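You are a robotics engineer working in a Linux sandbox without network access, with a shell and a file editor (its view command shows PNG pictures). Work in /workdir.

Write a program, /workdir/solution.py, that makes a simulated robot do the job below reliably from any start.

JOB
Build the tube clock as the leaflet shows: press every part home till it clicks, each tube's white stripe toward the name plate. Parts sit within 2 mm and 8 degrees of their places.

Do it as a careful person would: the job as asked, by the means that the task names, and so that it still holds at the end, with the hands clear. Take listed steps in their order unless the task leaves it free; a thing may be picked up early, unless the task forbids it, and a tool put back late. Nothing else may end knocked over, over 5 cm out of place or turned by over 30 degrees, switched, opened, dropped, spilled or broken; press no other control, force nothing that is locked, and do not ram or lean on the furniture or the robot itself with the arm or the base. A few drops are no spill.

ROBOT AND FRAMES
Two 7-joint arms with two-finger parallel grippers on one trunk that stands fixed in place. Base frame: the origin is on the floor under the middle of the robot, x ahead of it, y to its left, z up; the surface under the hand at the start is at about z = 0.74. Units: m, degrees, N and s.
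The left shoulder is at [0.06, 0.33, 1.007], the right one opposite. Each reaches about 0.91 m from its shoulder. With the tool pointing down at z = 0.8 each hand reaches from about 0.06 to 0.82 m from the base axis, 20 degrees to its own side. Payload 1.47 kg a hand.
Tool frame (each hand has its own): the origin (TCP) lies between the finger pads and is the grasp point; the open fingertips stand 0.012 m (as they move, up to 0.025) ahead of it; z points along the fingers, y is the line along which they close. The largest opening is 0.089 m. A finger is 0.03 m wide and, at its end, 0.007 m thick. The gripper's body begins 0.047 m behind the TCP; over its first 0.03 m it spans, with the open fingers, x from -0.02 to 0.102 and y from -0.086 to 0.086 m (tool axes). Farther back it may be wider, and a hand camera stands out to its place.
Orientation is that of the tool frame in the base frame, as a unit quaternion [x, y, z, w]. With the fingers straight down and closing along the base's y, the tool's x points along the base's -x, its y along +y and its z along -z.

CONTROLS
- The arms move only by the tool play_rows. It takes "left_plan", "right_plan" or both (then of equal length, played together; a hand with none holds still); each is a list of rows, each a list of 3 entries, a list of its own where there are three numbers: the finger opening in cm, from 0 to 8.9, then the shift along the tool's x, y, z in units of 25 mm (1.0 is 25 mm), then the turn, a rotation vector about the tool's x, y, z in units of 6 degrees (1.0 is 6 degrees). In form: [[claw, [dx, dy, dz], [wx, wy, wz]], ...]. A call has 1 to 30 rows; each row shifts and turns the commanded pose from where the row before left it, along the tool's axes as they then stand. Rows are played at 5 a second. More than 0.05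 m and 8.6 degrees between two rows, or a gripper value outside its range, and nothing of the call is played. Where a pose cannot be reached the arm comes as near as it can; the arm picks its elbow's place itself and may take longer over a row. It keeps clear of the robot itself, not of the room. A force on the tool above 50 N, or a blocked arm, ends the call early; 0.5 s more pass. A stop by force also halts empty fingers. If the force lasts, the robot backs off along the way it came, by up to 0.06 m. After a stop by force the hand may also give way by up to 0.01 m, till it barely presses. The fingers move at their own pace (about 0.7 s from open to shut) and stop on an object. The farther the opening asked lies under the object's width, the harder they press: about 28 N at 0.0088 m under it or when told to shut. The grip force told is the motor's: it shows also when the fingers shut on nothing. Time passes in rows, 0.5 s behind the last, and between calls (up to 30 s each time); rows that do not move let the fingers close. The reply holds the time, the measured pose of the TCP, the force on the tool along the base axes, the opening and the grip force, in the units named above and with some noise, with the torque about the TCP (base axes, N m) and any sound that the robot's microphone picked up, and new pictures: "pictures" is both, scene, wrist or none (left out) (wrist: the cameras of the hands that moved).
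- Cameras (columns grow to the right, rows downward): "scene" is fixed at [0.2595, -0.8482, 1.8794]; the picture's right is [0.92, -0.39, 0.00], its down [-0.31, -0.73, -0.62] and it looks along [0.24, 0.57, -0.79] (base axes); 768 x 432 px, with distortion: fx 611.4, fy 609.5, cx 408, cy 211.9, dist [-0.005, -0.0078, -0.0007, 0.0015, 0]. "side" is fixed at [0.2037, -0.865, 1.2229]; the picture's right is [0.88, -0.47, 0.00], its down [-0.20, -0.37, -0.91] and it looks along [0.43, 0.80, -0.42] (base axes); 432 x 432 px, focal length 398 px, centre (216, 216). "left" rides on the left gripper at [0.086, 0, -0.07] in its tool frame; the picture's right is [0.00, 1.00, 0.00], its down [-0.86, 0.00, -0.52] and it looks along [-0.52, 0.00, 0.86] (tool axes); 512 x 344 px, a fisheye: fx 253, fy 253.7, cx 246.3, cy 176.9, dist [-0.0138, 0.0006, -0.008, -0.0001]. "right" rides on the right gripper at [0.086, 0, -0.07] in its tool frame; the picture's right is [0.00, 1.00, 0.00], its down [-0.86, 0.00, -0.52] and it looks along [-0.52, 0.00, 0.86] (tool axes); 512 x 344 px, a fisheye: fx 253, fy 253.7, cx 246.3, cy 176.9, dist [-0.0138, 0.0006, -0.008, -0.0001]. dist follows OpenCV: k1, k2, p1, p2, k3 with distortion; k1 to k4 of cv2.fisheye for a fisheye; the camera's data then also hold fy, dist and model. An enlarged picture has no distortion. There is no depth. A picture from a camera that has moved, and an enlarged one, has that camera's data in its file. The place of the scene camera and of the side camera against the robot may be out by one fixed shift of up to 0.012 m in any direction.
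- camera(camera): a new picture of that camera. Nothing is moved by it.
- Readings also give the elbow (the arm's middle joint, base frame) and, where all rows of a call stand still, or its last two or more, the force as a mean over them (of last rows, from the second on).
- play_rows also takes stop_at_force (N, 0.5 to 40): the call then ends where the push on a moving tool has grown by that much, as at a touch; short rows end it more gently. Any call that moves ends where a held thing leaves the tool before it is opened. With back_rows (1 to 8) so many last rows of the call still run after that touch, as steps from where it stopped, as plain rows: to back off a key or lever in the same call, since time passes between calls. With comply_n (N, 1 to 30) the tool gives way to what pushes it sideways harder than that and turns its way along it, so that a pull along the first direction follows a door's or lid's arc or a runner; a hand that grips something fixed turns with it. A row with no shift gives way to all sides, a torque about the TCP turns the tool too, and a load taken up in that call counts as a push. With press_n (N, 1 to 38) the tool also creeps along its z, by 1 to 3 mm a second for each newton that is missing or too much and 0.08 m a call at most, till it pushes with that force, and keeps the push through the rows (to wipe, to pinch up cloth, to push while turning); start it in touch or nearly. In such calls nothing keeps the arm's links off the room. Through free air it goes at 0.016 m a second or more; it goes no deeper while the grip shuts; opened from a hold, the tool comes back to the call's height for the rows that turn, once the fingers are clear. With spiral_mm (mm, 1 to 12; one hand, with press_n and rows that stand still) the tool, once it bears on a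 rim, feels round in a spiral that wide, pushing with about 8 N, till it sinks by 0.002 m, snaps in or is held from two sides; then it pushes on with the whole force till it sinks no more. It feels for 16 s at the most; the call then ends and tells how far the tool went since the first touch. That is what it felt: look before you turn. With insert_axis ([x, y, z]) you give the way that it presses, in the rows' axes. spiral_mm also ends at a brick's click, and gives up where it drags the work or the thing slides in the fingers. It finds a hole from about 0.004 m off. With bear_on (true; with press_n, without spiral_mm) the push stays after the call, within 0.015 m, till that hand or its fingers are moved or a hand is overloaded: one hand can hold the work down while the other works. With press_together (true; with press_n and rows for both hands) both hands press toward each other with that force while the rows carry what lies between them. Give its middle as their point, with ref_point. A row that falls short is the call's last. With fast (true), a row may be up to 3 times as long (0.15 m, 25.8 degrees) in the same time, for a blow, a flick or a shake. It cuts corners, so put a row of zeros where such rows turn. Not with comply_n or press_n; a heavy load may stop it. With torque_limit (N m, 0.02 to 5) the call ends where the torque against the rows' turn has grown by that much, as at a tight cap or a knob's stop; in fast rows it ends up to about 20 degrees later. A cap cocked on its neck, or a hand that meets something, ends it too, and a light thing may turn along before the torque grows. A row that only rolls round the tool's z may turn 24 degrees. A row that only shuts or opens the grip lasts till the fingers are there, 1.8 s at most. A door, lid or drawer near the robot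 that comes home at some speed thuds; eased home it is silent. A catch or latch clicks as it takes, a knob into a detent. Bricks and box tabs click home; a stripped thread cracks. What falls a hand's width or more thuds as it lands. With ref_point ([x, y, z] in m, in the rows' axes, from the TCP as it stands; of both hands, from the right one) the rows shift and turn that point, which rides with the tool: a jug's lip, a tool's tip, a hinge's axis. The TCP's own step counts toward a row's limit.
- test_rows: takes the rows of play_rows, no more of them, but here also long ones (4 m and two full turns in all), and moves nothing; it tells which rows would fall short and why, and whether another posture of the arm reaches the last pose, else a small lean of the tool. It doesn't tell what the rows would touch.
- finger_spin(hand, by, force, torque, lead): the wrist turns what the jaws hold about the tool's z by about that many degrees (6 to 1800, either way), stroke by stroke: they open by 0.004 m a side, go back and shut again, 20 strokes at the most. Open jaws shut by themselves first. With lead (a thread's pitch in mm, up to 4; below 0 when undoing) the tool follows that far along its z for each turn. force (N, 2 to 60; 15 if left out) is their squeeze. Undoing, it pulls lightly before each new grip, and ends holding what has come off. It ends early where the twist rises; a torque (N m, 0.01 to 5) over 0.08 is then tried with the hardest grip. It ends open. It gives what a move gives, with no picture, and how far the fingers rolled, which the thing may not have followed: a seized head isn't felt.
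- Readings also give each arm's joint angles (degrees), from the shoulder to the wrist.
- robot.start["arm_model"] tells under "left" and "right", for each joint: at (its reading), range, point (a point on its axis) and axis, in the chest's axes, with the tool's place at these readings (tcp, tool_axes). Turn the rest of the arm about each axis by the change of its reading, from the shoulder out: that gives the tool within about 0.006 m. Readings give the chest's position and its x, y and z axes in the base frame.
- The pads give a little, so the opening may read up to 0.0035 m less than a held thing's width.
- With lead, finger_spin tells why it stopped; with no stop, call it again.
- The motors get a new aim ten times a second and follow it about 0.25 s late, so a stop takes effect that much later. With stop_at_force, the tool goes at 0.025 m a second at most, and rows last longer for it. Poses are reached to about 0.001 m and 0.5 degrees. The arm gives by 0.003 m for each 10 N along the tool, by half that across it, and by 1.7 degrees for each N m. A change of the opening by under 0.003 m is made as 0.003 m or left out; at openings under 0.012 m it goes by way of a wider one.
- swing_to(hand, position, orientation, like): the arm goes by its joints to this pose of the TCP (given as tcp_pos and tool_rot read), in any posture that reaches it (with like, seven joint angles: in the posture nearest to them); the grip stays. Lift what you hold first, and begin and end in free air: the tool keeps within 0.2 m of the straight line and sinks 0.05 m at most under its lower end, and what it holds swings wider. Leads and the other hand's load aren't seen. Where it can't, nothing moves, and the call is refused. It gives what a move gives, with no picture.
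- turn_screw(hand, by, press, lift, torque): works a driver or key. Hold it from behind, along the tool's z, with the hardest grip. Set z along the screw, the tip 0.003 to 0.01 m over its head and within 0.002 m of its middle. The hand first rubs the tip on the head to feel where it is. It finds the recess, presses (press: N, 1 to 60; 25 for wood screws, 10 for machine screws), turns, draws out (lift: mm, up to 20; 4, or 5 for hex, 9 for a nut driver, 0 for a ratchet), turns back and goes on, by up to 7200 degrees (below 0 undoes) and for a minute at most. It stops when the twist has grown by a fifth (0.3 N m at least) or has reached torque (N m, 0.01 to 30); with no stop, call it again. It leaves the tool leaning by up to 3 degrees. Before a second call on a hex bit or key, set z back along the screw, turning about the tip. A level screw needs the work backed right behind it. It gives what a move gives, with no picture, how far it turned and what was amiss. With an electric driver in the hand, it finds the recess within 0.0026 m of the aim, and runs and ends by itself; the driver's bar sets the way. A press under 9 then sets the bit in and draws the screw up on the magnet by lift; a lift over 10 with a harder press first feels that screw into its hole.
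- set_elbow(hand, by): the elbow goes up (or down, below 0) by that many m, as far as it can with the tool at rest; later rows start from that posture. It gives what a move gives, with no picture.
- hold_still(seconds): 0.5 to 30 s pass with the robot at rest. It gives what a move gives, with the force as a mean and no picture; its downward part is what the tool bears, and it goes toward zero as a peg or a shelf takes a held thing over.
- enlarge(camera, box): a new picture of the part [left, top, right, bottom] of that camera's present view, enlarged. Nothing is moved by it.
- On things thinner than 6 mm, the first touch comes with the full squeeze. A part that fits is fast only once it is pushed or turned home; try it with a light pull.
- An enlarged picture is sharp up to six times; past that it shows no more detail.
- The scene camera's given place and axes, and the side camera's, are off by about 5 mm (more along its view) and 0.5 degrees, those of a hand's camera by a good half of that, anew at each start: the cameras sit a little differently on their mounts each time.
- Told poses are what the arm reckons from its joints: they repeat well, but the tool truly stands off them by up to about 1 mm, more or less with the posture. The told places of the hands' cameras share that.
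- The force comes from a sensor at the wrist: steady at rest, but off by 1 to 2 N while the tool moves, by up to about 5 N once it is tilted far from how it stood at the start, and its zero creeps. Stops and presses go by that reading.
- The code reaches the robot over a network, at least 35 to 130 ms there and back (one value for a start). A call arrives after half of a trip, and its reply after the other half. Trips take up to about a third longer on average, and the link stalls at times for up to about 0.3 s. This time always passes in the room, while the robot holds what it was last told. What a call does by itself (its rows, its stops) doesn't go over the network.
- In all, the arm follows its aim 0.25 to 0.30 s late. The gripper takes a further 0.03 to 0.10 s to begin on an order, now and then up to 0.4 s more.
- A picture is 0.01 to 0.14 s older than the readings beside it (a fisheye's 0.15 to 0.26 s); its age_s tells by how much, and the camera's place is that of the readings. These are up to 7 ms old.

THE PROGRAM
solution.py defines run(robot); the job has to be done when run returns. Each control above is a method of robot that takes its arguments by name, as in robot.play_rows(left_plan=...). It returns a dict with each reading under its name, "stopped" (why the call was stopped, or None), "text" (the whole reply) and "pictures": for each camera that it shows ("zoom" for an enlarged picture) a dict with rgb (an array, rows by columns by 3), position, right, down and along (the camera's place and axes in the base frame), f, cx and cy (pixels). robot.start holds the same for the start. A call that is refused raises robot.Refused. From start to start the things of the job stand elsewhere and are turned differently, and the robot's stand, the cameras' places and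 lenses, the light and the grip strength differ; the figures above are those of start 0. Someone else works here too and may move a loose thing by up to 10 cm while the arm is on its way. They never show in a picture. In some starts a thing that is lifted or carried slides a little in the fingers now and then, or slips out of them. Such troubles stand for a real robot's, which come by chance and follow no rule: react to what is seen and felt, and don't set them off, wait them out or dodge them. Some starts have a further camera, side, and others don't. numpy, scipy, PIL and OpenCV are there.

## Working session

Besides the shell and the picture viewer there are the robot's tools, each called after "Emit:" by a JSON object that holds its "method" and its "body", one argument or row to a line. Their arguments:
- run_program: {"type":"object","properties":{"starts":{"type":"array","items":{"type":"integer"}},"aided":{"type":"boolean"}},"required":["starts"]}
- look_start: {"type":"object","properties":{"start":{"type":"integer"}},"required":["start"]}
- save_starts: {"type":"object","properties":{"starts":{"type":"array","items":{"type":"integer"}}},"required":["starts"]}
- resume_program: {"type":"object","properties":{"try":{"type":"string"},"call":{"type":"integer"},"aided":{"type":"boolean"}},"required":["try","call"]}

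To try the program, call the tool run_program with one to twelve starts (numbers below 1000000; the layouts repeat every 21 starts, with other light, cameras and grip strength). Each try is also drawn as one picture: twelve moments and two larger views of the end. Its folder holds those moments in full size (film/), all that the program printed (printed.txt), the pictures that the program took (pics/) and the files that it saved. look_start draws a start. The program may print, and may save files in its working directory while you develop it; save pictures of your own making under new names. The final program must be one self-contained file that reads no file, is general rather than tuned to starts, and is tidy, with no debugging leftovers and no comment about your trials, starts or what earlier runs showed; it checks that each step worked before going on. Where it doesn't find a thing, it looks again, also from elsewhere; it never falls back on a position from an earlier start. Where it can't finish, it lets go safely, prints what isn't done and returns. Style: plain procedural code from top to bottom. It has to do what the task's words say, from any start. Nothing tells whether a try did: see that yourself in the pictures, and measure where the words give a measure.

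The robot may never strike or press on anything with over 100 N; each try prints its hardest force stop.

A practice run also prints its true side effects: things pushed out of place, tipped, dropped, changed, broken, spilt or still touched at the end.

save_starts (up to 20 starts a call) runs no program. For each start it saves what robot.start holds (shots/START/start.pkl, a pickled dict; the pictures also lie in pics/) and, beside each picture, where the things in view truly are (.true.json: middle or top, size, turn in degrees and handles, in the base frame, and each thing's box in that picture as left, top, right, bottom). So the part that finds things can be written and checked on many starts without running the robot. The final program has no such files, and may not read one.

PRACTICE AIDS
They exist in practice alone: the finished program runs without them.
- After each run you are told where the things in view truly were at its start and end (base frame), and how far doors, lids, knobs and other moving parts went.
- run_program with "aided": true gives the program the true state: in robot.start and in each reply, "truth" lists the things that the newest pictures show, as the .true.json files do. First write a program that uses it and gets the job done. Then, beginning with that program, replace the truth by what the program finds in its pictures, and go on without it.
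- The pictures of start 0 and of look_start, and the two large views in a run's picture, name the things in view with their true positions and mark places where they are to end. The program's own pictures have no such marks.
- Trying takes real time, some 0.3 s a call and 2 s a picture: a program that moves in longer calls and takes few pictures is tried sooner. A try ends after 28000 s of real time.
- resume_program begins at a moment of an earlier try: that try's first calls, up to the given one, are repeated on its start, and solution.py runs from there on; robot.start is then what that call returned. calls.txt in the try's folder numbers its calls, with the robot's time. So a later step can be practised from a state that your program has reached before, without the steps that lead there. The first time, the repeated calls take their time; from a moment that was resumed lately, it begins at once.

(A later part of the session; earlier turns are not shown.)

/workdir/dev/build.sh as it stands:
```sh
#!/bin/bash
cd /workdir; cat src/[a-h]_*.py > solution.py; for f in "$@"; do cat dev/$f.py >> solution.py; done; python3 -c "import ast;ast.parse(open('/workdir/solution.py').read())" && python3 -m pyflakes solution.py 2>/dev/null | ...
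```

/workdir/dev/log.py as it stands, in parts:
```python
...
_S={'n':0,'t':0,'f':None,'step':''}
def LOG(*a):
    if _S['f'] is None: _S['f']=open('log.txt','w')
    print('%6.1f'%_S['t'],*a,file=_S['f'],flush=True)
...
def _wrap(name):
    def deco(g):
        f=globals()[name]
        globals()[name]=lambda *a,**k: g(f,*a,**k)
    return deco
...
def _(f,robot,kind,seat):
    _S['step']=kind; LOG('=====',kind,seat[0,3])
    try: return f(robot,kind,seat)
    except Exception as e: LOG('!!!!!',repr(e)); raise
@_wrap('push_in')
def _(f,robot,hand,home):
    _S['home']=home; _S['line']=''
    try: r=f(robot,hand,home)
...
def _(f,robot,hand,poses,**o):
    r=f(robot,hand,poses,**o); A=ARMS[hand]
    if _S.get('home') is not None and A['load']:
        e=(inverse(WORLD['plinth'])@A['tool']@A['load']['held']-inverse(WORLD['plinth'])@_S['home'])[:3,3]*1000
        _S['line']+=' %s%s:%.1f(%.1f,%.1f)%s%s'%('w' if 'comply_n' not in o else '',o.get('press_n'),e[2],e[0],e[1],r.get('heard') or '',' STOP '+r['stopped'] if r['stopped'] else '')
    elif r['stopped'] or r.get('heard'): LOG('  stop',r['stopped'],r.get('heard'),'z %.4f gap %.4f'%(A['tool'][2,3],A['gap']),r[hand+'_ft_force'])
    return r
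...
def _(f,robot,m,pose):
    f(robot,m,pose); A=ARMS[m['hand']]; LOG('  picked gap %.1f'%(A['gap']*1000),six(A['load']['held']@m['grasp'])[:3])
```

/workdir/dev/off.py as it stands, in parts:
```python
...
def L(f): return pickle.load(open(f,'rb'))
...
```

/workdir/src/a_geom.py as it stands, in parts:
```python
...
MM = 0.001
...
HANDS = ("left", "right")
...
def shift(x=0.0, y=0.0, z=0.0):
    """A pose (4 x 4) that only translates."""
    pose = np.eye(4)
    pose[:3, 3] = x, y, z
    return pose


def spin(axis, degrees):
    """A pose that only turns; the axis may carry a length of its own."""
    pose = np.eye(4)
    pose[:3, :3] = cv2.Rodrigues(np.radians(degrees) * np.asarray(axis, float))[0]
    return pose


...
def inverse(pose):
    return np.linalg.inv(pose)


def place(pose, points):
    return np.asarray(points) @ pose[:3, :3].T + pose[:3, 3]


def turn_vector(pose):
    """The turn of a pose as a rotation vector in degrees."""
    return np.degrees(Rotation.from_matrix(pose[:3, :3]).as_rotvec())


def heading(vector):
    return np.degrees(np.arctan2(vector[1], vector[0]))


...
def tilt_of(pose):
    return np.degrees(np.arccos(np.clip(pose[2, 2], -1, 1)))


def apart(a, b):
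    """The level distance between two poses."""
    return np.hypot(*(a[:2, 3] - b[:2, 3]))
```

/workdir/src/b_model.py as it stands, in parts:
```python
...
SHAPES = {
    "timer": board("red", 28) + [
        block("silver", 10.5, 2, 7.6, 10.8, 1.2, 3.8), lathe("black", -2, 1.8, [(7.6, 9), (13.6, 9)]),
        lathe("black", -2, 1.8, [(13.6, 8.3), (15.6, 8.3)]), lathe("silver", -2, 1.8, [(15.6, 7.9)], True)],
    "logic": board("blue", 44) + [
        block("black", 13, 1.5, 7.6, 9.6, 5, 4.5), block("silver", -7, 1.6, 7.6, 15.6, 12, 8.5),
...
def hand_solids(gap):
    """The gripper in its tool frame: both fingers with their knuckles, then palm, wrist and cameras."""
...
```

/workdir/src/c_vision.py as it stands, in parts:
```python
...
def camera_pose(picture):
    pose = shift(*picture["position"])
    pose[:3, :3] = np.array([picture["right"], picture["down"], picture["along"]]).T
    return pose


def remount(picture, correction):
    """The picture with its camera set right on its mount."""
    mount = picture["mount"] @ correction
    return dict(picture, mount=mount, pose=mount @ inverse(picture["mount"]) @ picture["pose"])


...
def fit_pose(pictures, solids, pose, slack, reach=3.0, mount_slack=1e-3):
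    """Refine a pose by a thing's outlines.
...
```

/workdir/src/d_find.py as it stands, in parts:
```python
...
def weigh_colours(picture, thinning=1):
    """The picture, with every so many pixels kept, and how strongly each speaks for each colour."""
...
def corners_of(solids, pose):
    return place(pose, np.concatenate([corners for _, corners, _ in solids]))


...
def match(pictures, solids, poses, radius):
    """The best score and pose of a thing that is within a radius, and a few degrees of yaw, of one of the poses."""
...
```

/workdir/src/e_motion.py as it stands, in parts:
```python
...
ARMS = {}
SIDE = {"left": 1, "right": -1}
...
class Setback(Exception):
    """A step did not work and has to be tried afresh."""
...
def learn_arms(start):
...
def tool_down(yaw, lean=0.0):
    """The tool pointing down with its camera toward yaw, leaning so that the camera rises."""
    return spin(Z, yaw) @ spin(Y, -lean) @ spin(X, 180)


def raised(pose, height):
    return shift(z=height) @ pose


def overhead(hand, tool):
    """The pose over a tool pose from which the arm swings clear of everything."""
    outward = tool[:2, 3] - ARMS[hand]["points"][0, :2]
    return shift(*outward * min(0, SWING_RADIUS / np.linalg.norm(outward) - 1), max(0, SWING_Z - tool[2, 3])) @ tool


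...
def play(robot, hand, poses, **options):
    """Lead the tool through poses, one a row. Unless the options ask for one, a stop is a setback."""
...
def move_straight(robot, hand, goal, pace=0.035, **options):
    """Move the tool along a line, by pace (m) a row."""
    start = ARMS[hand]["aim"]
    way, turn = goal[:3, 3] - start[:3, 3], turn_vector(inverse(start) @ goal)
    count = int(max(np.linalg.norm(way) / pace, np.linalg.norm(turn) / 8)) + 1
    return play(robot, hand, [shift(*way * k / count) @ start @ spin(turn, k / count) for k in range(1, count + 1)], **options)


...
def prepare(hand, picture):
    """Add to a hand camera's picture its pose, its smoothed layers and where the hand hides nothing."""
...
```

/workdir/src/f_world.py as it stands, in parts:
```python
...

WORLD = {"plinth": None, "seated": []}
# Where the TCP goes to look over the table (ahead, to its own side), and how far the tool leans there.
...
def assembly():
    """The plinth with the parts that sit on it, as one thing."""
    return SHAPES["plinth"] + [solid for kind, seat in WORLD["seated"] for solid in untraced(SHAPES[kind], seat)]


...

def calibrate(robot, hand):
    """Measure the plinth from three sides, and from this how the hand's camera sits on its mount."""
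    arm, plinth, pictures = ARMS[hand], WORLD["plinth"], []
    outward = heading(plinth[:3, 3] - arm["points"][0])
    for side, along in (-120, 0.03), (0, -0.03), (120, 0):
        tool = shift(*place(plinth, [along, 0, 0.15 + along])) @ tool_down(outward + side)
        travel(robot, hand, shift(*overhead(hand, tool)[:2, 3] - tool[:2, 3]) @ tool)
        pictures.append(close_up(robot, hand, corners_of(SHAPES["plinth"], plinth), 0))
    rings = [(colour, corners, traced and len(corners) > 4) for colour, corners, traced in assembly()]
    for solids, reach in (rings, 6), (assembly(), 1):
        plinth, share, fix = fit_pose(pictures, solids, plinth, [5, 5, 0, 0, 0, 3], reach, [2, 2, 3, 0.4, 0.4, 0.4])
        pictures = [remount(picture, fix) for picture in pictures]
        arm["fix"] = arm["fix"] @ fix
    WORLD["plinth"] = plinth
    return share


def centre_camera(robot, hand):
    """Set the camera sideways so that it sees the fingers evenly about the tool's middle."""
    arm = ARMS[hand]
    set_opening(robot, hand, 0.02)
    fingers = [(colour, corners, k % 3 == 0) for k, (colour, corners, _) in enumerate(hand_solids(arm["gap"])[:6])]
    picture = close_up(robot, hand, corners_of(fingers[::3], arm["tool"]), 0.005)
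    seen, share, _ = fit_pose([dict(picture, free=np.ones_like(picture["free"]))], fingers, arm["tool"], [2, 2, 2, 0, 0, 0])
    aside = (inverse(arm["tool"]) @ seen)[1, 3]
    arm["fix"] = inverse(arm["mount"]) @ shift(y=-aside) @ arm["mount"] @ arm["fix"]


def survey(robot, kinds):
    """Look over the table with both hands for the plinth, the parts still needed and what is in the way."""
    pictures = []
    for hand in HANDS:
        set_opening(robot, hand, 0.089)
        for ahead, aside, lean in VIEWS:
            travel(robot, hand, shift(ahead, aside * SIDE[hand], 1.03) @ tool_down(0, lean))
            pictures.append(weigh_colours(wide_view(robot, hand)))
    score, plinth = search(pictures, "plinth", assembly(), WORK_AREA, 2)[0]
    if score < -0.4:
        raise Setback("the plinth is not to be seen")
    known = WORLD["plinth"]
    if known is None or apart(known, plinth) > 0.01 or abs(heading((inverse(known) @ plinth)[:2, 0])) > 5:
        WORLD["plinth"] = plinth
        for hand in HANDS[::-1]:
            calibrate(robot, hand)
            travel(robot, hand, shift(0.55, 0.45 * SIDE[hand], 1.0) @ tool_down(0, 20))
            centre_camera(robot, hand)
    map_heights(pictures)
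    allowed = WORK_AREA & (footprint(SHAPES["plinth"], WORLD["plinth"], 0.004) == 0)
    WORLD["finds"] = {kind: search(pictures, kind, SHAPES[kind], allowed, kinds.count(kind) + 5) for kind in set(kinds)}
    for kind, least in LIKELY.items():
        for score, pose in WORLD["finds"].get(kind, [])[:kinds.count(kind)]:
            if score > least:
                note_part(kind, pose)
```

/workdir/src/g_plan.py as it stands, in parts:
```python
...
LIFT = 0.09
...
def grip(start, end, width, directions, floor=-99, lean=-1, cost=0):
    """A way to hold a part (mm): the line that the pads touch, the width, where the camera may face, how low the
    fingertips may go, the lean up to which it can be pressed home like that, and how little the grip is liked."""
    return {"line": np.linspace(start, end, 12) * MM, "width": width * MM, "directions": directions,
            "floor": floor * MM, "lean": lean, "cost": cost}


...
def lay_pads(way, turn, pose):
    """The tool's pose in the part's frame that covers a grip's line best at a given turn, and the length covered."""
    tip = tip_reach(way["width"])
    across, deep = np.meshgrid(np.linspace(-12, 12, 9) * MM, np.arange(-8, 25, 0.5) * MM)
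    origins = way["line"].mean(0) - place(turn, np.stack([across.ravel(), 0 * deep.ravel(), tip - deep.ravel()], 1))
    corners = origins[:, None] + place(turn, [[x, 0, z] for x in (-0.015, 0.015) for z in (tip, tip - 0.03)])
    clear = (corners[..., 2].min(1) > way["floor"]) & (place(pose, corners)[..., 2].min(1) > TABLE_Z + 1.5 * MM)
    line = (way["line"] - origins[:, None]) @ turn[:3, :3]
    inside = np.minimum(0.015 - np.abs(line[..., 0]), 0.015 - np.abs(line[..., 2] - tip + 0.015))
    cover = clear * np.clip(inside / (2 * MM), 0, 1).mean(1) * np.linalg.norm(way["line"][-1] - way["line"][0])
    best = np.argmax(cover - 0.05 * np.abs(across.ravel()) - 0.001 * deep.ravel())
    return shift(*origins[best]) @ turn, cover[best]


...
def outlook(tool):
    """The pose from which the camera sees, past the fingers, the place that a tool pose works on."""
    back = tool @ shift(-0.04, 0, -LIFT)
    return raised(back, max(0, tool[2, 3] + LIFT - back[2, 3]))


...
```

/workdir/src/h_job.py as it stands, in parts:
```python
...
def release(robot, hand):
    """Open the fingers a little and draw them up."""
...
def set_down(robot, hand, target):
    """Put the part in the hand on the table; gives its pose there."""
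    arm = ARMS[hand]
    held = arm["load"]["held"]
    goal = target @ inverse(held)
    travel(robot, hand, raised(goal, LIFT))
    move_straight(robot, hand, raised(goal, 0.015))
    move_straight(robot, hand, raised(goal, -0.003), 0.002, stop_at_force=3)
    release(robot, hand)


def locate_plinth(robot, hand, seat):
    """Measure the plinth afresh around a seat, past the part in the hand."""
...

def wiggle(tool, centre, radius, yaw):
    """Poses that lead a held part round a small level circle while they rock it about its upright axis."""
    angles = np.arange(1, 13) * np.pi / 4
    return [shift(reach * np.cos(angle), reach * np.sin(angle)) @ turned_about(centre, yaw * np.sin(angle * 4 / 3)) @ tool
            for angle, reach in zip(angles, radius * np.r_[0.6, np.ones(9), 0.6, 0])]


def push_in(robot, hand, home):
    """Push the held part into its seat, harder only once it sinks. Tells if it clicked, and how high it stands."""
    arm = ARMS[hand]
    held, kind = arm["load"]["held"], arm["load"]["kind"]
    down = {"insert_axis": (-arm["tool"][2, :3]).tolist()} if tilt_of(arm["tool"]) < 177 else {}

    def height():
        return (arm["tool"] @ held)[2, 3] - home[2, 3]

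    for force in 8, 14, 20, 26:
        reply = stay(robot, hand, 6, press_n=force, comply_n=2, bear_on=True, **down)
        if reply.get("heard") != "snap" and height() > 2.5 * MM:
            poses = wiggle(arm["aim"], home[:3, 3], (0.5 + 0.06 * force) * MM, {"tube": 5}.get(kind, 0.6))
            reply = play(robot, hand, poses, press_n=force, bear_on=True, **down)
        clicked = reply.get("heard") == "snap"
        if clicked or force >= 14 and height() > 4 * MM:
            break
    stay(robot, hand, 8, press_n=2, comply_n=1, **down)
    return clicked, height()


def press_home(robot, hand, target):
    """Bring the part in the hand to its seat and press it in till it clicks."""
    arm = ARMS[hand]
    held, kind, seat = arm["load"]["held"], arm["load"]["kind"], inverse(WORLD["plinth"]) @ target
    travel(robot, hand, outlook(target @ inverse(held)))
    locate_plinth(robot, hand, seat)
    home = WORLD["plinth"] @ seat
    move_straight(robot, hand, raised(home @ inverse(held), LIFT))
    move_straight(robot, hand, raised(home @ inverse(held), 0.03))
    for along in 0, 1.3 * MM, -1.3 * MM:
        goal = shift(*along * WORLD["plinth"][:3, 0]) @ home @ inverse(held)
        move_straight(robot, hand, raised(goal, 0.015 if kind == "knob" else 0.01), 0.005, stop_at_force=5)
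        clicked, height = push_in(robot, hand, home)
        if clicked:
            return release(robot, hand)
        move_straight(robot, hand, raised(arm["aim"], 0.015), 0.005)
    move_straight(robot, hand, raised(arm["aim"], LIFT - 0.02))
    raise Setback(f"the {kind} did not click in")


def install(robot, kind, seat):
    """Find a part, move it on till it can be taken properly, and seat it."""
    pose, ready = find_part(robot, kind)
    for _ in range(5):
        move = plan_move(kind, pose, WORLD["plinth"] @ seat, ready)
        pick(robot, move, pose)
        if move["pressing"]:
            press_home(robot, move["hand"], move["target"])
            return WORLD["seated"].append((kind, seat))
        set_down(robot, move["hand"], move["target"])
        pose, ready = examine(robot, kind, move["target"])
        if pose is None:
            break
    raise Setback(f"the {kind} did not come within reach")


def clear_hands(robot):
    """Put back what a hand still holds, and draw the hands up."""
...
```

```bash
cd /workdir; cat > /tmp/t.py <<'E'
exec(open('/workdir/dev/off.py').read())
for f in ('d_find','e_motion','f_world'): exec(open(f'/workdir/src/{f}.py').read())
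def six(T): return np.r_[T[:3,3]*1000,turn_vector(T)]
learn_arms(L('shots/0/start.pkl'))
for f in sorted(glob.glob('runs/017_start0/*hood*'))[:12]:
    z=L(f); print(f,[six(inverse(z['tool']@A['mount'])@z['mount']) for h,A in ARMS.items() if h=='right'], 'tool',six(z['tool']), z['load'] and z['load']['hand'], z['load'] and six(z['load']['held']))
E
python3 /tmp/t.py; python3 dev/o4.py runs/017_start0/0[4567]*pick_hood*; sed -n '/===== hood/,$p' runs/017_start0/log.txt | grep -v search | head -24 | cut -c1-200
```

```text
runs/017_start0/041_examin_hood.pkl [array([-3.31,  0.21,  1.23,  0.24,  0.19, -0.47])] tool [ 583.5  -411.1   870.5   179.34  -14.03    0.  ] None None
runs/017_start0/042_pick_hood.pkl [array([-3.31,  0.21,  1.23,  0.24,  0.19, -0.47])] tool [ 559.2  -437.9   865.5   -85.8  -158.11   -0.  ] None None
runs/017_start0/043_locate_hood.pkl [array([-3.31,  0.21,  1.23,  0.24,  0.19, -0.47])] tool [ 465.2  -122.1   889.    179.38  -13.49   -0.18] right [   0.2   -0.    35.1 -180.    -0.    -0. ]
runs/017_start0/052_examin_hood.pkl [array([-3.31,  0.21,  1.23,  0.24,  0.19, -0.47])] tool [ 583.5  -413.6   870.1  -179.31   14.39    0.18] None None
runs/017_start0/053_pick_hood.pkl [array([-3.31,  0.21,  1.23,  0.24,  0.19, -0.47])] tool [ 558.1  -439.8   864.8    85.5   158.4     0.18] None None
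runs/017_start0/054_locate_hood.pkl [array([-3.31,  0.21,  1.23,  0.24,  0.19, -0.47])] tool [ 545.3  -136.4   889.1    12.59  179.44   -0.18] right [   0.41   -0.     35.   -180.     -0.     -0.  ]
runs/017_start0/063_examin_hood.pkl [array([-3.31,  0.21,  1.23,  0.24,  0.19, -0.47])] tool [ 581.2  -415.2   870.5   179.27  -14.92    0.  ] None None
runs/017_start0/064_pick_hood.pkl [array([-3.31,  0.21,  1.23,  0.24,  0.19, -0.47])] tool [ 557.1  -441.4   864.4   -84.88 -158.6    -0.36] None None
runs/017_start0/065_locate_hood.pkl [array([-3.31,  0.21,  1.23,  0.24,  0.19, -0.47])] tool [ 545.5  -136.    889.4    12.78  179.43    0.36] right [   0.51   -0.     35.3  -180.     -0.     -0.  ]
runs/017_start0/074_examin_hood.pkl [array([-3.31,  0.21,  1.23,  0.24,  0.19, -0.47])] tool [ 579.   -418.5   869.9   179.23  -15.3     0.  ] None None
runs/017_start0/075_pick_hood.pkl [array([-3.31,  0.21,  1.23,  0.24,  0.19, -0.47])] tool [ 552.7  -443.4   864.9    78.57  161.82   -0.18] None None
runs/017_start0/076_locate_hood.pkl [array([-3.31,  0.21,  1.23,  0.24,  0.19, -0.47])] tool [ 545.2  -136.3   888.6    12.58  179.33    0.  ] right [   0.12   -0.     35.   -180.     -0.     -0.  ]
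 431.4 ===== hood 0.0
 441.0   match 1.36 #41 [ 535.17 -407.19  740.  ] yaw 121 tilt 0
 441.0   fit 0.85 #41 [ 1.15 -3.69 -0.   -0.    0.    2.16] 
 441.0  PLAN hood right slant 0 w40 press grasp [ 0.    0.   34.39] 0.1s
 449.6   match 1.47 #42 [ 533.73 -406.3   740.  ] yaw 123 tilt 0
 449.6   fit 0.63 #42 [-0.38 -0.52  0.    0.   -0.   -0.18] 
 458.2   picked gap 39.9 [0.2  0.   0.71]
 465.6   fit 0.88 #43 [-0.57  1.77  0.   -0.   -0.    0.74] 
 492.7   PUSH hood r  8:5.5(-0.4,0.7) w8:3.9(-0.8,0.9) 14:3.8(-0.7,0.9) w14:3.6(-1.2,0.8) 20:3.4(-1.4,0.8) w20:3.2(-1.6,0.9) 26:3.1(-1.7,0.9) w26:3.0(-1.7,0.9) 2:3.2(0.7,2.8)
 495.4   stop stopped in row 2 (right hand): the force on the tool changed by as much as was asked; the commanded pose now lies on the row's line, as far along as the tool got None z 0.8089 gap 0.0399
 507.4   PUSH hood r  8:6.2(1.2,-0.8) w8:6.0(0.9,-1.1) 14:5.8(0.8,-1.2) w14:5.7(1.0,-1.1) 2:7.6(3.7,-0.2)
 525.6   PUSH hood r  8:3.0(-0.8,1.0) w8:2.9(-0.9,0.7) 14:2.9(-1.0,0.6) w14:2.5(-1.1,0.6) 20:2.3(-1.2,0.4) 26:2.2(-1.6,0.4) 2:2.8(1.7,1.2)
 528.0 !!!!! Setback('the hood did not click in')
 538.8   stop stopped in row 9 (right hand): the force on the tool changed by as much as was asked; the commanded pose now lies on the row's line, as far along as the tool got None z 0.7781 gap 0.0399
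 577.7 ===== hood 0.0
 594.7   match 1.32 #52 [ 535.02 -407.61  740.  ] yaw 120 tilt 0
 594.7   fit 0.89 #52 [ 0.17 -1.61 -0.   -0.    0.    3.34] 
 594.7  PLAN hood right slant 0 w40 press grasp [ 0.    0.   34.39] 0.1s
 603.6   match 1.52 #53 [ 534.33 -410.66  740.  ] yaw 123 tilt 0
 603.6   fit 0.70 #53 [ 1.81 -0.08  0.    0.   -0.   -0.18] 
 611.8   picked gap 39.9 [0.41 0.   0.61]
 616.7   fit 0.00 #54 [ 0. -0. -0. -0.  0.  0.] 
 616.7 !!!!! Setback('the plinth is not where it was')
 627.2   stop stopped in row 10 (right hand): the force on the tool changed by as much as was asked; the commanded pose now lies on the row's line, as far along as the tool got None z 0.7749 gap 0.039
```

View /workdir/v/a.png

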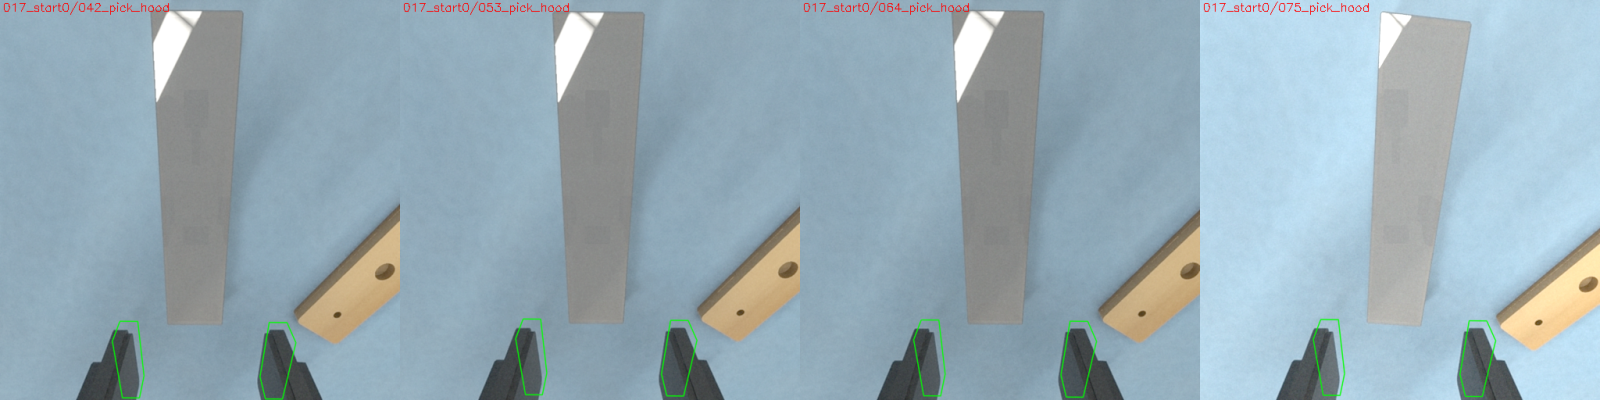

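```bash
cd /workdir; cat > /tmp/t.py <<'E'
exec(open('/workdir/dev/off.py').read())
for f in ('d_find','e_motion','f_world'): exec(open(f'/workdir/src/{f}.py').read())
def six(T): return np.r_[T[:3,3]*1000,turn_vector(T)]
def lay(z): z['layers']=cv2.split(cv2.GaussianBlur(z['rgb'].astype(np.float32),(0,0),0.8)); return z
d='runs/017_start0'
learn_arms(L('shots/0/start.pkl'))
ims=[]
for f in sorted(glob.glob(d+'/*wide*'))[:40]:
    z=lay(L(f)); hand='left' if z['pose'][1,3]>0 else 'right'
    im=z['rgb'][215:344,100:400]
    g=cv2.GaussianBlur(z['rgb'][...,2].astype(np.float32),(0,0),0.7)
    out=[]
    for row in (250,262):
        r=g[row]; c=246; 
        t=(r[c-40:c+40].mean()+np.percentile(r[120:380],3))/2
        lo=c-np.argmax(r[c::-1]<t); hi=c+np.argmax(r[c:]<t)
        lo=lo+(t-r[lo])/(r[lo+1]-r[lo]); hi=hi-(t-r[hi])/(r[hi-1]-r[hi]); out+=[lo,hi,(lo+hi)/2]
    print(f[-12:-4],hand,np.array(out))
E
python3 /tmp/t.py | sort -k2,2 -s
```

```text
001_wide left [157.92 337.56 247.74 161.29 333.83 247.56]
002_wide left [157.77 337.37 247.57 161.12 333.73 247.42]
003_wide left [228.12 337.47 282.79 193.91 297.6  245.76]
004_wide left [157.37 315.01 236.19 160.83 333.41 247.12]
022_wide left [157.93 337.51 247.72 161.48 333.8  247.64]
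023_wide left [157.66 337.43 247.54 161.01 333.77 247.39]
024_wide left [228.04 337.53 282.78 193.14 297.23 245.19]
025_wide left [157.38 313.87 235.63 160.93 333.37 247.15]
044_wide left [158.09 337.53 247.81 161.51 333.8  247.65]
045_wide left [157.8  337.46 247.63 161.15 333.61 247.38]
046_wide left [228.21 337.53 282.87 161.14 296.81 228.97]
047_wide left [157.43 314.2  235.81 160.91 333.23 247.07]
055_wide left [158.15 337.53 247.84 161.45 333.8  247.63]
056_wide left [157.76 337.42 247.59 161.27 333.75 247.51]
057_wide left [227.48 337.58 282.53 161.14 296.49 228.81]
058_wide left [157.53 314.28 235.9  160.99 333.24 247.12]
066_wide left [157.87 337.51 247.69 161.29 333.77 247.53]
067_wide left [157.83 337.38 247.6  161.26 333.65 247.45]
068_wide left [228.23 337.53 282.88 161.26 296.92 229.09]
069_wide left [157.36 313.69 235.53 160.95 333.25 247.1 ]
005_wide right [157.22 338.57 247.9  160.96 334.72 247.84]
006_wide right [157.24 338.6  247.92 160.89 334.81 247.85]
007_wide right [156.55 246.98 201.77 161.2  249.13 205.16]
008_wide right [269.76 273.13 271.45 244.25 246.41 245.33]
026_wide right [157.56 338.28 247.92 161.19 334.57 247.88]
027_wide right [157.55 338.41 247.98 161.07 334.74 247.9 ]
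028_wide right [239.63 246.66 243.15 162.45 249.12 205.78]
029_wide right [293.95 275.6  284.78 243.68 244.33 244.  ]
048_wide right [157.53 338.23 247.88 161.13 334.46 247.79]
049_wide right [157.56 338.4  247.98 161.14 334.52 247.83]
050_wide right [157.01 247.87 202.44 163.32 249.26 206.29]
051_wide right [262.8  302.03 282.41 236.55 242.18 239.37]
059_wide right [157.26 338.55 247.9  161.01 334.72 247.87]
060_wide right [157.31 338.63 247.97 160.94 334.86 247.9 ]
061_wide right [242.59 244.49 243.54 160.88 249.21 205.05]
062_wide right [262.85 253.88 258.37 241.61 142.35 191.98]
070_wide right [157.2  338.53 247.87 160.93 334.72 247.83]
071_wide right [157.22 338.65 247.94 160.92 334.74 247.83]
072_wide right [156.56 246.65 201.6  164.23 251.16 207.7 ]
073_wide right [225.12 258.   241.56 207.12 239.65 223.38]
```

```bash
cd /workdir; cat > /tmp/t.py <<'E'
exec(open('/workdir/dev/off.py').read())
for f in ('d_find','e_motion','f_world'): exec(open(f'/workdir/src/{f}.py').read())
def six(T): return np.r_[T[:3,3]*1000,turn_vector(T)]
def lay(z): z['layers']=cv2.split(cv2.GaussianBlur(z['rgb'].astype(np.float32),(0,0),0.8)); return z
for d in ('runs/017_start0','runs/017_start11','runs/017_start3'):
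  for f in sorted(glob.glob(d+'/*_hood*'))[:18]:
    z=lay(L(f)); 
    if 'pick' in f:
        fingers=[(c,k,i%3==0) for i,(c,k,_) in enumerate(hand_solids(z['gap'])[:6])]
        z['free']=np.ones_like(z['free'])
        p,s,_=fit_pose([z],fingers,z['tool'],[4,4,4,0,0,0],6); print(f[5:],'  fingers %.2f'%s,six(inverse(z['tool'])@p)[:3],'gap %.1f'%(z['gap']*1000),'yaw %.0f'%heading(z['tool'][:3,0]))
    if 'locate' in f:
        P=z['tool']@z['load']['held']
        best=max((fit_pose([z],SHAPES['hood'],P@shift(0,y*MM),[3,3,2,0.3,1,0.5],3) for y in (-4,0,4,7)),key=lambda r:r[1]); print(f[5:],'     hood %.2f'%best[1],six(inverse(z['tool'])@best[0]@spin(X,180)),'yaw %.0f'%heading(z['tool'][:3,0]))
E
python3 /tmp/t.py
```

```text
017_start0/042_pick_hood.pkl   fingers 0.84 [-1.25 -1.76 -2.35] gap 51.7 yaw 123
017_start0/043_locate_hood.pkl      hood 0.87 [ 1.02 -0.31 35.5  -0.   -0.07 -0.33] yaw -9
017_start0/053_pick_hood.pkl   fingers 0.84 [-1.22 -1.84 -2.53] gap 51.7 yaw 123
017_start0/054_locate_hood.pkl      hood 0.92 [ 0.55 -3.13 35.01  0.    0.09 -0.11] yaw 172
017_start0/064_pick_hood.pkl   fingers 0.82 [-1.16 -1.78 -2.45] gap 52.0 yaw 124
017_start0/065_locate_hood.pkl      hood 0.96 [ 0.41 -3.   35.77  0.   -0.03 -0.09] yaw 172
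017_start0/075_pick_hood.pkl   fingers 0.84 [-1.31 -1.92 -2.25] gap 52.0 yaw 128
017_start0/076_locate_hood.pkl      hood 0.97 [ 0.05 -2.76 35.06  0.    0.   -0.09] yaw 172
017_start0/086_pick_hood.pkl   fingers 0.86 [-1.44 -1.75 -2.18] gap 52.0 yaw 125
017_start0/087_locate_hood.pkl      hood 0.94 [-0.53 -2.64 35.62  0.01 -0.07  0.02] yaw 172
017_start0/097_pick_hood.pkl   fingers 0.86 [-1.28 -2.05 -2.32] gap 51.7 yaw 124
017_start0/098_locate_hood.pkl      hood 0.94 [-0.64 -3.02 35.55  0.   -0.07 -0.11] yaw 172
017_start11/032_pick_hood.pkl   fingers 0.84 [-0.21 -5.61 -1.4 ] gap 52.8 yaw 12
017_start11/042_pick_hood.pkl   fingers 0.12 [-1.57  1.15  0.48] gap 51.7 yaw 12
017_start11/043_locate_hood.pkl      hood 0.93 [-0.12 -6.08 35.6   0.01  0.12  0.12] yaw 54
017_start11/053_pick_hood.pkl   fingers 0.84 [-0.08 -5.62 -1.79] gap 51.9 yaw 12
017_start11/054_locate_hood.pkl      hood 0.97 [ 0.34 -5.98 36.22  0.01  0.13 -0.04] yaw 54
017_start11/064_pick_hood.pkl   fingers 0.23 [-0.39  0.41 -0.74] gap 51.9 yaw 12
017_start11/065_locate_hood.pkl      hood 0.93 [-0.33 -5.71 35.6  -0.01  0.01  0.17] yaw 54
017_start11/075_pick_hood.pkl   fingers 0.20 [-0.57  0.28 -1.  ] gap 51.7 yaw 11
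017_start11/076_locate_hood.pkl      hood 0.97 [ 0.17 -5.74 35.26 -0.    0.12  0.08] yaw 54
017_start11/086_pick_hood.pkl   fingers 0.16 [0.07 0.44 0.66] gap 51.9 yaw 11
017_start11/087_locate_hood.pkl      hood 0.50 [-0.44  0.7  34.79  0.01  0.12  0.06] yaw 54
017_start3/040_pick_hood.pkl   fingers 0.84 [-0.63 -0.4  -0.88] gap 52.1 yaw 150
017_start3/041_locate_hood.pkl      hood 0.72 [ 0.38  0.81 34.97  0.   -0.02  0.09] yaw 55
```

```bash
cd /workdir; cat > /tmp/t.py <<'E'
exec(open('/workdir/dev/off.py').read())
for f in ('d_find','e_motion','f_world'): exec(open(f'/workdir/src/{f}.py').read())
def six(T): return np.r_[T[:3,3]*1000,turn_vector(T)]
for d in ('runs/017_start0','runs/017_start6'):
  learn_arms(L('shots/%s/start.pkl'%d.split('start')[1])); print({h:six(A['mount']) for h,A in ARMS.items()})
  for f in sorted(glob.glob(d+'/*.pkl'))[8:48]:
    z=L(f)
    if 'tool' in z: print(f[9:],six(inverse(z['tool'])@camera_pose(z))[:3],'yaw %.0f'%heading(z['tool'][:3,0]), z['tool'][:3,3], np.round(z['position'],5))
E
python3 /tmp/t.py | cut -c1-170 | head -52
```

```text
{'left': array([ 87.14,   0.84, -70.22, -24.31, -24.42,  87.56]), 'right': array([ 85.4 ,  -1.56, -71.09, -24.41, -24.32,  87.61])}
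start0/009_calibr_.pkl [ 87.61  -1.03 -70.93] yaw -93 [ 0.48 -0.1   0.92] [ 0.47 -0.19  0.99]
start0/010_calibr_.pkl [ 86.52   1.02 -71.  ] yaw 26 [ 0.54 -0.11  0.86] [ 0.62 -0.07  0.93]
start0/011_calibr_.pkl [ 84.84  -0.65 -71.04] yaw 147 [ 0.51 -0.11  0.89] [ 0.44 -0.06  0.96]
start0/012_centre_.pkl [ 87.42   1.55 -70.73] yaw 0 [ 0.55 -0.45  1.  ] [ 0.61 -0.45  1.1 ]
start0/013_calibr_.pkl [ 86.86   0.79 -70.02] yaw -164 [ 0.48 -0.1   0.92] [ 0.4  -0.12  0.99]
start0/014_calibr_.pkl [ 85.03   0.25 -70.02] yaw -44 [ 0.53 -0.1   0.86] [ 0.59 -0.16  0.93]
start0/015_calibr_.pkl [ 86.37  -1.03 -70.13] yaw 76 [ 0.51 -0.11  0.89] [ 0.53 -0.02  0.96]
start0/016_centre_.pkl [ 85.55  -0.66 -70.56] yaw 0 [0.55 0.45 1.  ] [0.61 0.45 1.1 ]
start0/017_examin_timer.pkl [ 85.71  -0.37 -69.9 ] yaw 0 [0.54 0.33 0.87] [0.63 0.33 0.94]
start0/018_pick_timer.pkl [ 86.21   1.02 -70.12] yaw -121 [0.52 0.37 0.86] [0.47 0.3  0.93]
start0/019_locate_timer.pkl [ 87.23   0.2  -70.05] yaw 171 [ 0.56 -0.14  0.89] [ 0.47 -0.12  0.96]
start0/020_examin_logic.pkl [ 85.64  -0.67 -70.03] yaw -0 [0.63 0.33 0.87] [0.71 0.33 0.94]
start0/021_pick_logic.pkl [ 85.21  -0.07 -69.9 ] yaw -33 [0.56 0.35 0.86] [0.63 0.3  0.93]
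start0/030_examin_logic.pkl [ 85.47  -0.45 -69.92] yaw 6 [0.6  0.38 0.87] [0.68 0.39 0.94]
start0/031_pick_logic.pkl [ 85.36   0.09 -70.15] yaw -33 [0.52 0.39 0.86] [0.59 0.35 0.93]
start0/032_locate_logic.pkl [ 85.06  -0.12 -70.03] yaw -9 [ 0.53 -0.13  0.89] [ 0.61 -0.15  0.96]
start0/033_examin_buzzer.pkl [ 85.2   -0.   -70.24] yaw -25 [0.69 0.04 0.87] [0.77 0.   0.94]
start0/034_pick_buzzer.pkl [ 86.53   1.05 -70.11] yaw -125 [0.67 0.09 0.86] [0.62 0.02 0.93]
start0/035_locate_buzzer.pkl [ 87.32   0.42 -70.53] yaw 171 [ 0.48 -0.13  0.89] [ 0.39 -0.11  0.96]
start0/036_examin_power.pkl [ 85.28  -0.23 -69.95] yaw -12 [0.62 0.21 0.87] [0.7  0.19 0.94]
start0/037_pick_power.pkl [ 87.22  -0.46 -70.07] yaw 131 [0.6  0.19 0.86] [0.54 0.25 0.93]
start0/038_examin_power.pkl [ 85.35   0.   -70.06] yaw -28 [0.51 0.09 0.87] [0.58 0.05 0.94]
start0/039_pick_power.pkl [ 85.16  -0.72 -69.97] yaw -0 [0.42 0.11 0.86] [0.51 0.11 0.93]
start0/040_locate_power.pkl [ 86.96   0.52 -70.11] yaw 172 [ 0.52 -0.13  0.89] [ 0.43 -0.12  0.96]
start0/041_examin_hood.pkl [ 87.43   1.16 -70.98] yaw -9 [ 0.58 -0.41  0.87] [ 0.67 -0.43  0.94]
start0/042_pick_hood.pkl [ 84.56  -0.05 -70.85] yaw 123 [ 0.56 -0.44  0.87] [ 0.51 -0.37  0.94]
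start0/043_locate_hood.pkl [ 87.04   1.42 -70.86] yaw -9 [ 0.47 -0.12  0.89] [ 0.55 -0.14  0.96]
{'left': array([ 86.3 ,  -1.01, -70.  , -24.51, -24.38,  87.63]), 'right': array([ 85.7 ,   1.03, -70.9 , -24.43, -24.33,  87.69])}
start6/009_calibr_.pkl [ 85.2   -0.59 -70.58] yaw -80 [0.56 0.06 0.92] [ 0.57 -0.03  0.99]
start6/010_calibr_.pkl [ 87.16  -0.58 -70.66] yaw 40 [0.53 0.1  0.86] [0.6  0.16 0.93]
start6/011_calibr_.pkl [ 86.12   1.5  -70.67] yaw 160 [0.55 0.08 0.89] [0.47 0.11 0.96]
start6/012_centre_.pkl [ 86.92  -1.47 -70.5 ] yaw -0 [ 0.55 -0.45  1.  ] [ 0.61 -0.45  1.1 ]
start6/013_calibr_.pkl [ 86.76  -1.05 -70.38] yaw -147 [0.55 0.06 0.92] [0.48 0.01 0.99]
start6/014_calibr_.pkl [ 87.02   0.72 -70.23] yaw -27 [0.54 0.12 0.86] [0.62 0.08 0.93]
start6/015_calibr_.pkl [ 85.32   0.23 -70.02] yaw 93 [0.55 0.09 0.89] [0.54 0.17 0.96]
start6/016_centre_.pkl [ 86.53   0.7  -70.  ] yaw 0 [0.55 0.45 1.  ] [0.61 0.45 1.09]
start6/017_examin_timer.pkl [ 86.74   0.85 -70.37] yaw -24 [0.45 0.15 0.87] [0.53 0.11 0.94]
start6/018_pick_timer.pkl [ 86.49  -0.68 -70.12] yaw -139 [0.44 0.19 0.86] [0.38 0.14 0.93]
start6/019_locate_timer.pkl [ 87.17   0.2  -70.33] yaw -81 [0.57 0.14 0.89] [0.58 0.05 0.96]
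start6/020_examin_logic.pkl [ 85.29   0.29 -70.27] yaw 98 [0.71 0.1  0.87] [0.7  0.19 0.94]
start6/021_pick_logic.pkl [ 85.57   0.72 -70.02] yaw 57 [0.69 0.02 0.86] [0.73 0.09 0.93]
start6/022_locate_logic.pkl [ 87.17   0.37 -69.89] yaw -81 [0.56 0.19 0.89] [0.57 0.1  0.96]
start6/031_examin_logic.pkl [ 85.37   0.15 -70.21] yaw 97 [0.71 0.1  0.87] [0.7  0.19 0.94]
start6/032_pick_logic.pkl [ 85.35   0.61 -70.15] yaw 57 [0.69 0.02 0.86] [0.73 0.09 0.93]
start6/033_locate_logic.pkl [ 87.02  -0.08 -69.77] yaw -81 [0.56 0.19 0.89] [0.57 0.1  0.96]
start6/034_examin_buzzer.pkl [ 86.47   1.05 -70.2 ] yaw -2 [0.56 0.32 0.87] [0.65 0.31 0.94]
start6/035_pick_buzzer.pkl [ 86.84  -0.94 -69.86] yaw -143 [0.55 0.34 0.86] [0.48 0.28 0.93]
start6/044_examin_buzzer.pkl [ 86.8    1.06 -70.1 ] yaw -7 [0.53 0.27 0.87] [0.61 0.26 0.94]
start6/045_pick_buzzer.pkl [ 86.33   0.82 -70.1 ] yaw 2 [0.44 0.27 0.86] [0.53 0.27 0.93]
start6/046_locate_buzzer.pkl [ 85.27   0.2  -70.33] yaw 99 [ 0.59 -0.02  0.89] [0.58 0.07 0.96]
start6/047_examin_power.pkl [ 85.99   1.13 -70.09] yaw 22 [0.67 0.57 0.87] [0.76 0.6  0.94]
```

```bash
cd /workdir; python3 - <<'E'
import re
def sub(f,a,b):
    s=open(f).read(); assert s.count(a)==1,(f,a,s.count(a)); open(f,'w').write(s.replace(a,b))
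sub('src/e_motion.py','''    arm = ARMS[hand]
    picture = remount(dict(picture, pose=camera_pose(picture), mount=arm["tool"] @ arm["mount"]), arm["fix"])
''','''    arm = ARMS[hand]
    mount = arm["tool"] @ arm["mount"]
    picture = remount(dict(picture, pose=camera_pose(dict(picture, position=mount[:3, 3])), mount=mount), arm["fix"])
''')
s=open('src/f_world.py').read()
a=s.index('def calibrate'); b=s.index('def survey')
s=s[:a]+'''def calibrate(robot, hand):
    """Measure the plinth from three sides, and from this how the hand's camera sits on its mount."""
    arm, plinth, pictures = ARMS[hand], WORLD["plinth"], []
    outward = heading(plinth[:3, 3] - arm["points"][0])
    for side, along in (-120, 0.03), (0, -0.03), (120, 0):
        tool = shift(*place(plinth, [along, 0, 0.15 + along])) @ tool_down(outward + side)
        travel(robot, hand, shift(*overhead(hand, tool)[:2, 3] - tool[:2, 3]) @ tool)
        pictures.append(close_up(robot, hand, corners_of(SHAPES["plinth"], plinth), 0))
    seen = [match([weigh_colours(picture, 2)], assembly(), [plinth], 0.015)[1] for picture in pictures]
    plinth = shift(*np.mean(seen, 0)[:3, 3]) @ spin(Z, heading(np.mean(seen, 0)[:3, 0]))
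    fix = shift(*np.mean([(plinth - pose)[:3, 3] @ picture["mount"][:3, :3] for pose, picture in zip(seen, pictures)], 0))
    rings = [(colour, corners, traced and len(corners) > 4) for colour, corners, traced in assembly()]
    for solids, reach in (rings, 4), (assembly(), 1):
        views = [remount(picture, fix) for picture in pictures]
        plinth, share, more = fit_pose(views, solids, plinth, [3, 3, 0, 0, 0, 2], reach, [2, 2, 3, 0.3, 0.3, 0.3])
        fix = fix @ more
    if share < 0.5:
        raise Setback("the plinth could not be measured")
    WORLD["plinth"], arm["fix"] = plinth, arm["fix"] @ fix


'''+s[b:]
open('src/f_world.py','w').write(s)
sub('src/f_world.py','''    if known is None or apart(known, plinth) > 0.01 or abs(heading((inverse(known) @ plinth)[:2, 0])) > 5:
        WORLD["plinth"] = plinth
        for hand in HANDS[::-1]:
            calibrate(robot, hand)
            travel(robot, hand, shift(0.55, 0.45 * SIDE[hand], 1.0) @ tool_down(0, 20))
            centre_camera(robot, hand)
''','''    if not WORLD["measured"] or apart(known, plinth) > 0.012 or abs(heading((inverse(known) @ plinth)[:2, 0])) > 5:
        WORLD.update(plinth=plinth, measured=False)
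        for hand in HANDS[::-1]:
            calibrate(robot, hand)
        WORLD["measured"] = True
''')
sub('src/f_world.py','WORLD = {"plinth": None, "seated": []}','WORLD = {"plinth": None, "measured": False, "seated": []}')
sub('src/g_plan.py','np.clip(inside / (2 * MM), 0, 1)','np.clip(inside / way["margin"], 0, 1)')
sub('src/g_plan.py','''"floor": floor * MM, "lean": lean, "cost": cost}''','''"floor": floor * MM, "lean": lean, "cost": cost, "margin": (5 if start[2] == end[2] else 2) * MM}''')
s=open('src/h_job.py').read()
a=s.index('def push_in'); b=s.index('def install')
s=s[:a]+'''def push_in(robot, hand, home):
    """Push the held part into its seat, feeling for it if need be, and harder only once it sinks. Tells if it clicked."""
    arm = ARMS[hand]
    held, kind = arm["load"]["held"], arm["load"]["kind"]
    down = {"insert_axis": (-arm["tool"][2, :3]).tolist()} if tilt_of(arm["tool"]) < 177 else {}

    def height():
        return (arm["tool"] @ held)[2, 3] - home[2, 3]

    def push(force, poses=None, **options):
        return play(robot, hand, poses or [arm["aim"]] * 6, press_n=force, **down, **options).get("heard") == "snap"

    clicked = push(8, comply_n=2, bear_on=True)
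    if not clicked and height() > 2.5 * MM and kind != "hood":
        clicked = push(16, spiral_mm=3.5)
    if not clicked and height() > 2.5 * MM:
        clicked = push(10, wiggle(arm["aim"], home[:3, 3], 1.3 * MM, {"tube": 6}.get(kind, 0.6)), bear_on=True)
    for force in 14, 20, 26, 32:
        if not clicked and height() < (5.3 - force / 10) * MM:
            clicked = push(force, comply_n=2, bear_on=True)
    push(2, [arm["aim"]] * 8, comply_n=1)
    return clicked


def press_home(robot, hand, target):
    """Bring the part in the hand to its seat and press it in till it clicks."""
    arm = ARMS[hand]
    load, seat = arm["load"], inverse(WORLD["plinth"]) @ target
    travel(robot, hand, outlook(shift(*0.02 * WORLD["plinth"][:3, 1]) @ target @ inverse(load["held"])))
    locate_plinth(robot, hand, seat)
    home = WORLD["plinth"] @ seat
    move_straight(robot, hand, raised(home @ inverse(load["held"]), LIFT))
    for along in 0, 1.3 * MM, -1.3 * MM:
        goal = shift(*along * WORLD["plinth"][:3, 0]) @ home @ inverse(load["held"])
        move_straight(robot, hand, raised(goal, 0.03))
        check_hold(robot, hand)
        move_straight(robot, hand, raised(goal, 0.015 if load["kind"] == "knob" else 0.01), 0.005, stop_at_force=5)
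        if push_in(robot, hand, home):
            return release(robot, hand)
        move_straight(robot, hand, raised(arm["aim"], 0.015), 0.005)
    move_straight(robot, hand, raised(arm["aim"], LIFT - 0.02))
    raise Setback(f"the {load['kind']} did not click in")


'''+s[b:]
s=s.replace('''def wiggle(''','''def check_hold(robot, hand):
    arm = ARMS[hand]
    load = arm["load"]
    pose = arm["tool"] @ load["held"]
    picture = close_up(robot, hand, corners_of(SHAPES[load["kind"]], pose), 0.015)


def wiggle(''')
s=s.replace('"""Put the part in the hand on the table; gives its pose there."""','"""Put the part in the hand on the table."""')
open('src/h_job.py','w').write(s)
s=open('dev/log.py').read()
s=s.replace("' %s%s:%.1f(%.1f,%.1f)%s%s'%('w' if 'comply_n' not in o else ''","' %s%s:%.1f(%.1f,%.1f)%s%s'%('s' if 'spiral_mm' in o else 'w' if 'comply_n' not in o else ''").replace("' STOP '+r['stopped'] if","' STOP '+r['stopped'].split('): ')[-1][:28] if")
s=s.replace("LOG('  stop',r['stopped'],","LOG('  stop',str(r['stopped'])[:75],")
s=s.replace("    except Exception as e: LOG('!!!!!',repr(e)); raise","""    except Exception as e:
        LOG('!!!!!',repr(e)); k=(kind,round(seat[0,3],3)); _S[k]=_S.get(k,0)+1
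        if _S.get('skip') and _S[k]>=3: LOG('SKIP',k); clear_hands(robot); return
        raise""")
s=s.replace("    f(robot,m,pose); A=ARMS[m['hand']]; LOG(","    f(robot,m,pose); A=ARMS[m['hand']]; LOG(")
open('dev/log.py','w').write(s)
open('dev/skip.py','w').write('''

_S['skip']=1
@_wrap('set_opening')
def _(f,robot,hand,o):
    import sys
    r=f(robot,hand,o)
    if o==0: _S['shut']=hand
    return r
@_wrap('move_straight')
def _(f,robot,hand,*a,**k):
    A=ARMS[hand]
    if _S.get('shut')==hand and A['load']:
        _S['shut']=None; grip(robot,hand)
    return f(robot,hand,*a,**k)
def grip(robot,hand):
    A=ARMS[hand]; close_up(robot,hand,corners_of(SHAPES[A['load']['kind']],A['tool']@A['load']['held']),0.015)
''')
E
cat > dev/c1.py <<'E'
exec(open('/workdir/dev/off.py').read())
for f in ('d_find','e_motion','f_world'): exec(open(f'/workdir/src/{f}.py').read())
def six(T): return np.r_[T[:3,3]*1000,turn_vector(T)]
def travel(*a): pass
for d in sys.argv[1:]:
    learn_arms(L('shots/%s/start.pkl'%d.split('start')[1]))
    for hand,n in (('right',9),('left',13)):
        zs=[L(glob.glob(d+'/%03d_*'%k)[0]) for k in range(n,n+4)]; A=ARMS[hand]; WORLD['plinth']=zs[0]['plinth']
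        def close_up(*a):
            z=zs.pop(0); A['tool']=z['tool']; A['gap']=z['gap']; return prepare(hand,z)
        calibrate(None,hand); f=close_up(); f['free'][:]=1
        fingers=[(c,k,i%3==0) for i,(c,k,_) in enumerate(hand_solids(f['gap'])[:6])]
        p,s,_=fit_pose([f],fingers,f['tool'],[4,4,4,0,0,0],3); print(d,hand,six(A['fix']),WORLD['plinth'][:2,3]*1000,'%.2f'%heading(WORLD['plinth'][:,0]),'  fingers %.2f'%s,six(inverse(f['tool'])@p)[:3])
E
python3 dev/c1.py runs/017_start{0,3,6,11}; dev/build.sh log skip
```

```text
runs/017_start0 right [ 0.9  -0.3   0.92  0.3  -0.1   0.01] [ 508.01 -104.86] 171.38   fingers 0.95 [-0.07  0.26 -3.45]
runs/017_start0 left [-0.9  -0.29  1.11  0.06 -0.3   0.1 ] [ 509.05 -102.83] 171.25   fingers 0.95 [ 0.2   0.1  -1.01]
runs/017_start3 right [-1.89 -4.05  0.07 -0.11 -0.15  0.44] [463.41  61.76] -125.06   fingers 0.95 [-0.17  0.08 -1.36]
runs/017_start3 left [ 3.76  1.55 -2.26  0.1   0.11 -0.37] [463.47  61.46] -124.66   fingers 0.95 [ 0.35  0.05 -1.29]
runs/017_start6 right [-0.49  0.5   1.91  0.06  0.02 -0.22] [545.44  84.29] -80.86   fingers 0.95 [ 0.41  0.04 -1.78]
runs/017_start6 left [ 1.64  0.29  0.79 -0.35 -0.14  0.37] [544.98  83.7 ] -81.20   fingers 0.95 [ 0.98 -0.01 -2.96]
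runs/017_start11 right [ 3.54 -1.54  0.99  0.17  0.06  0.06] [529.52 -78.47] 53.81   fingers 0.98 [ 0.76  0.02 -2.15]
runs/017_start11 left [-0.72  2.27 -2.91  0.13 -0.34  0.34] [529.26 -78.41] 53.59   fingers 0.88 [-0.26  0.27 -1.75]
1205 solution.py
```

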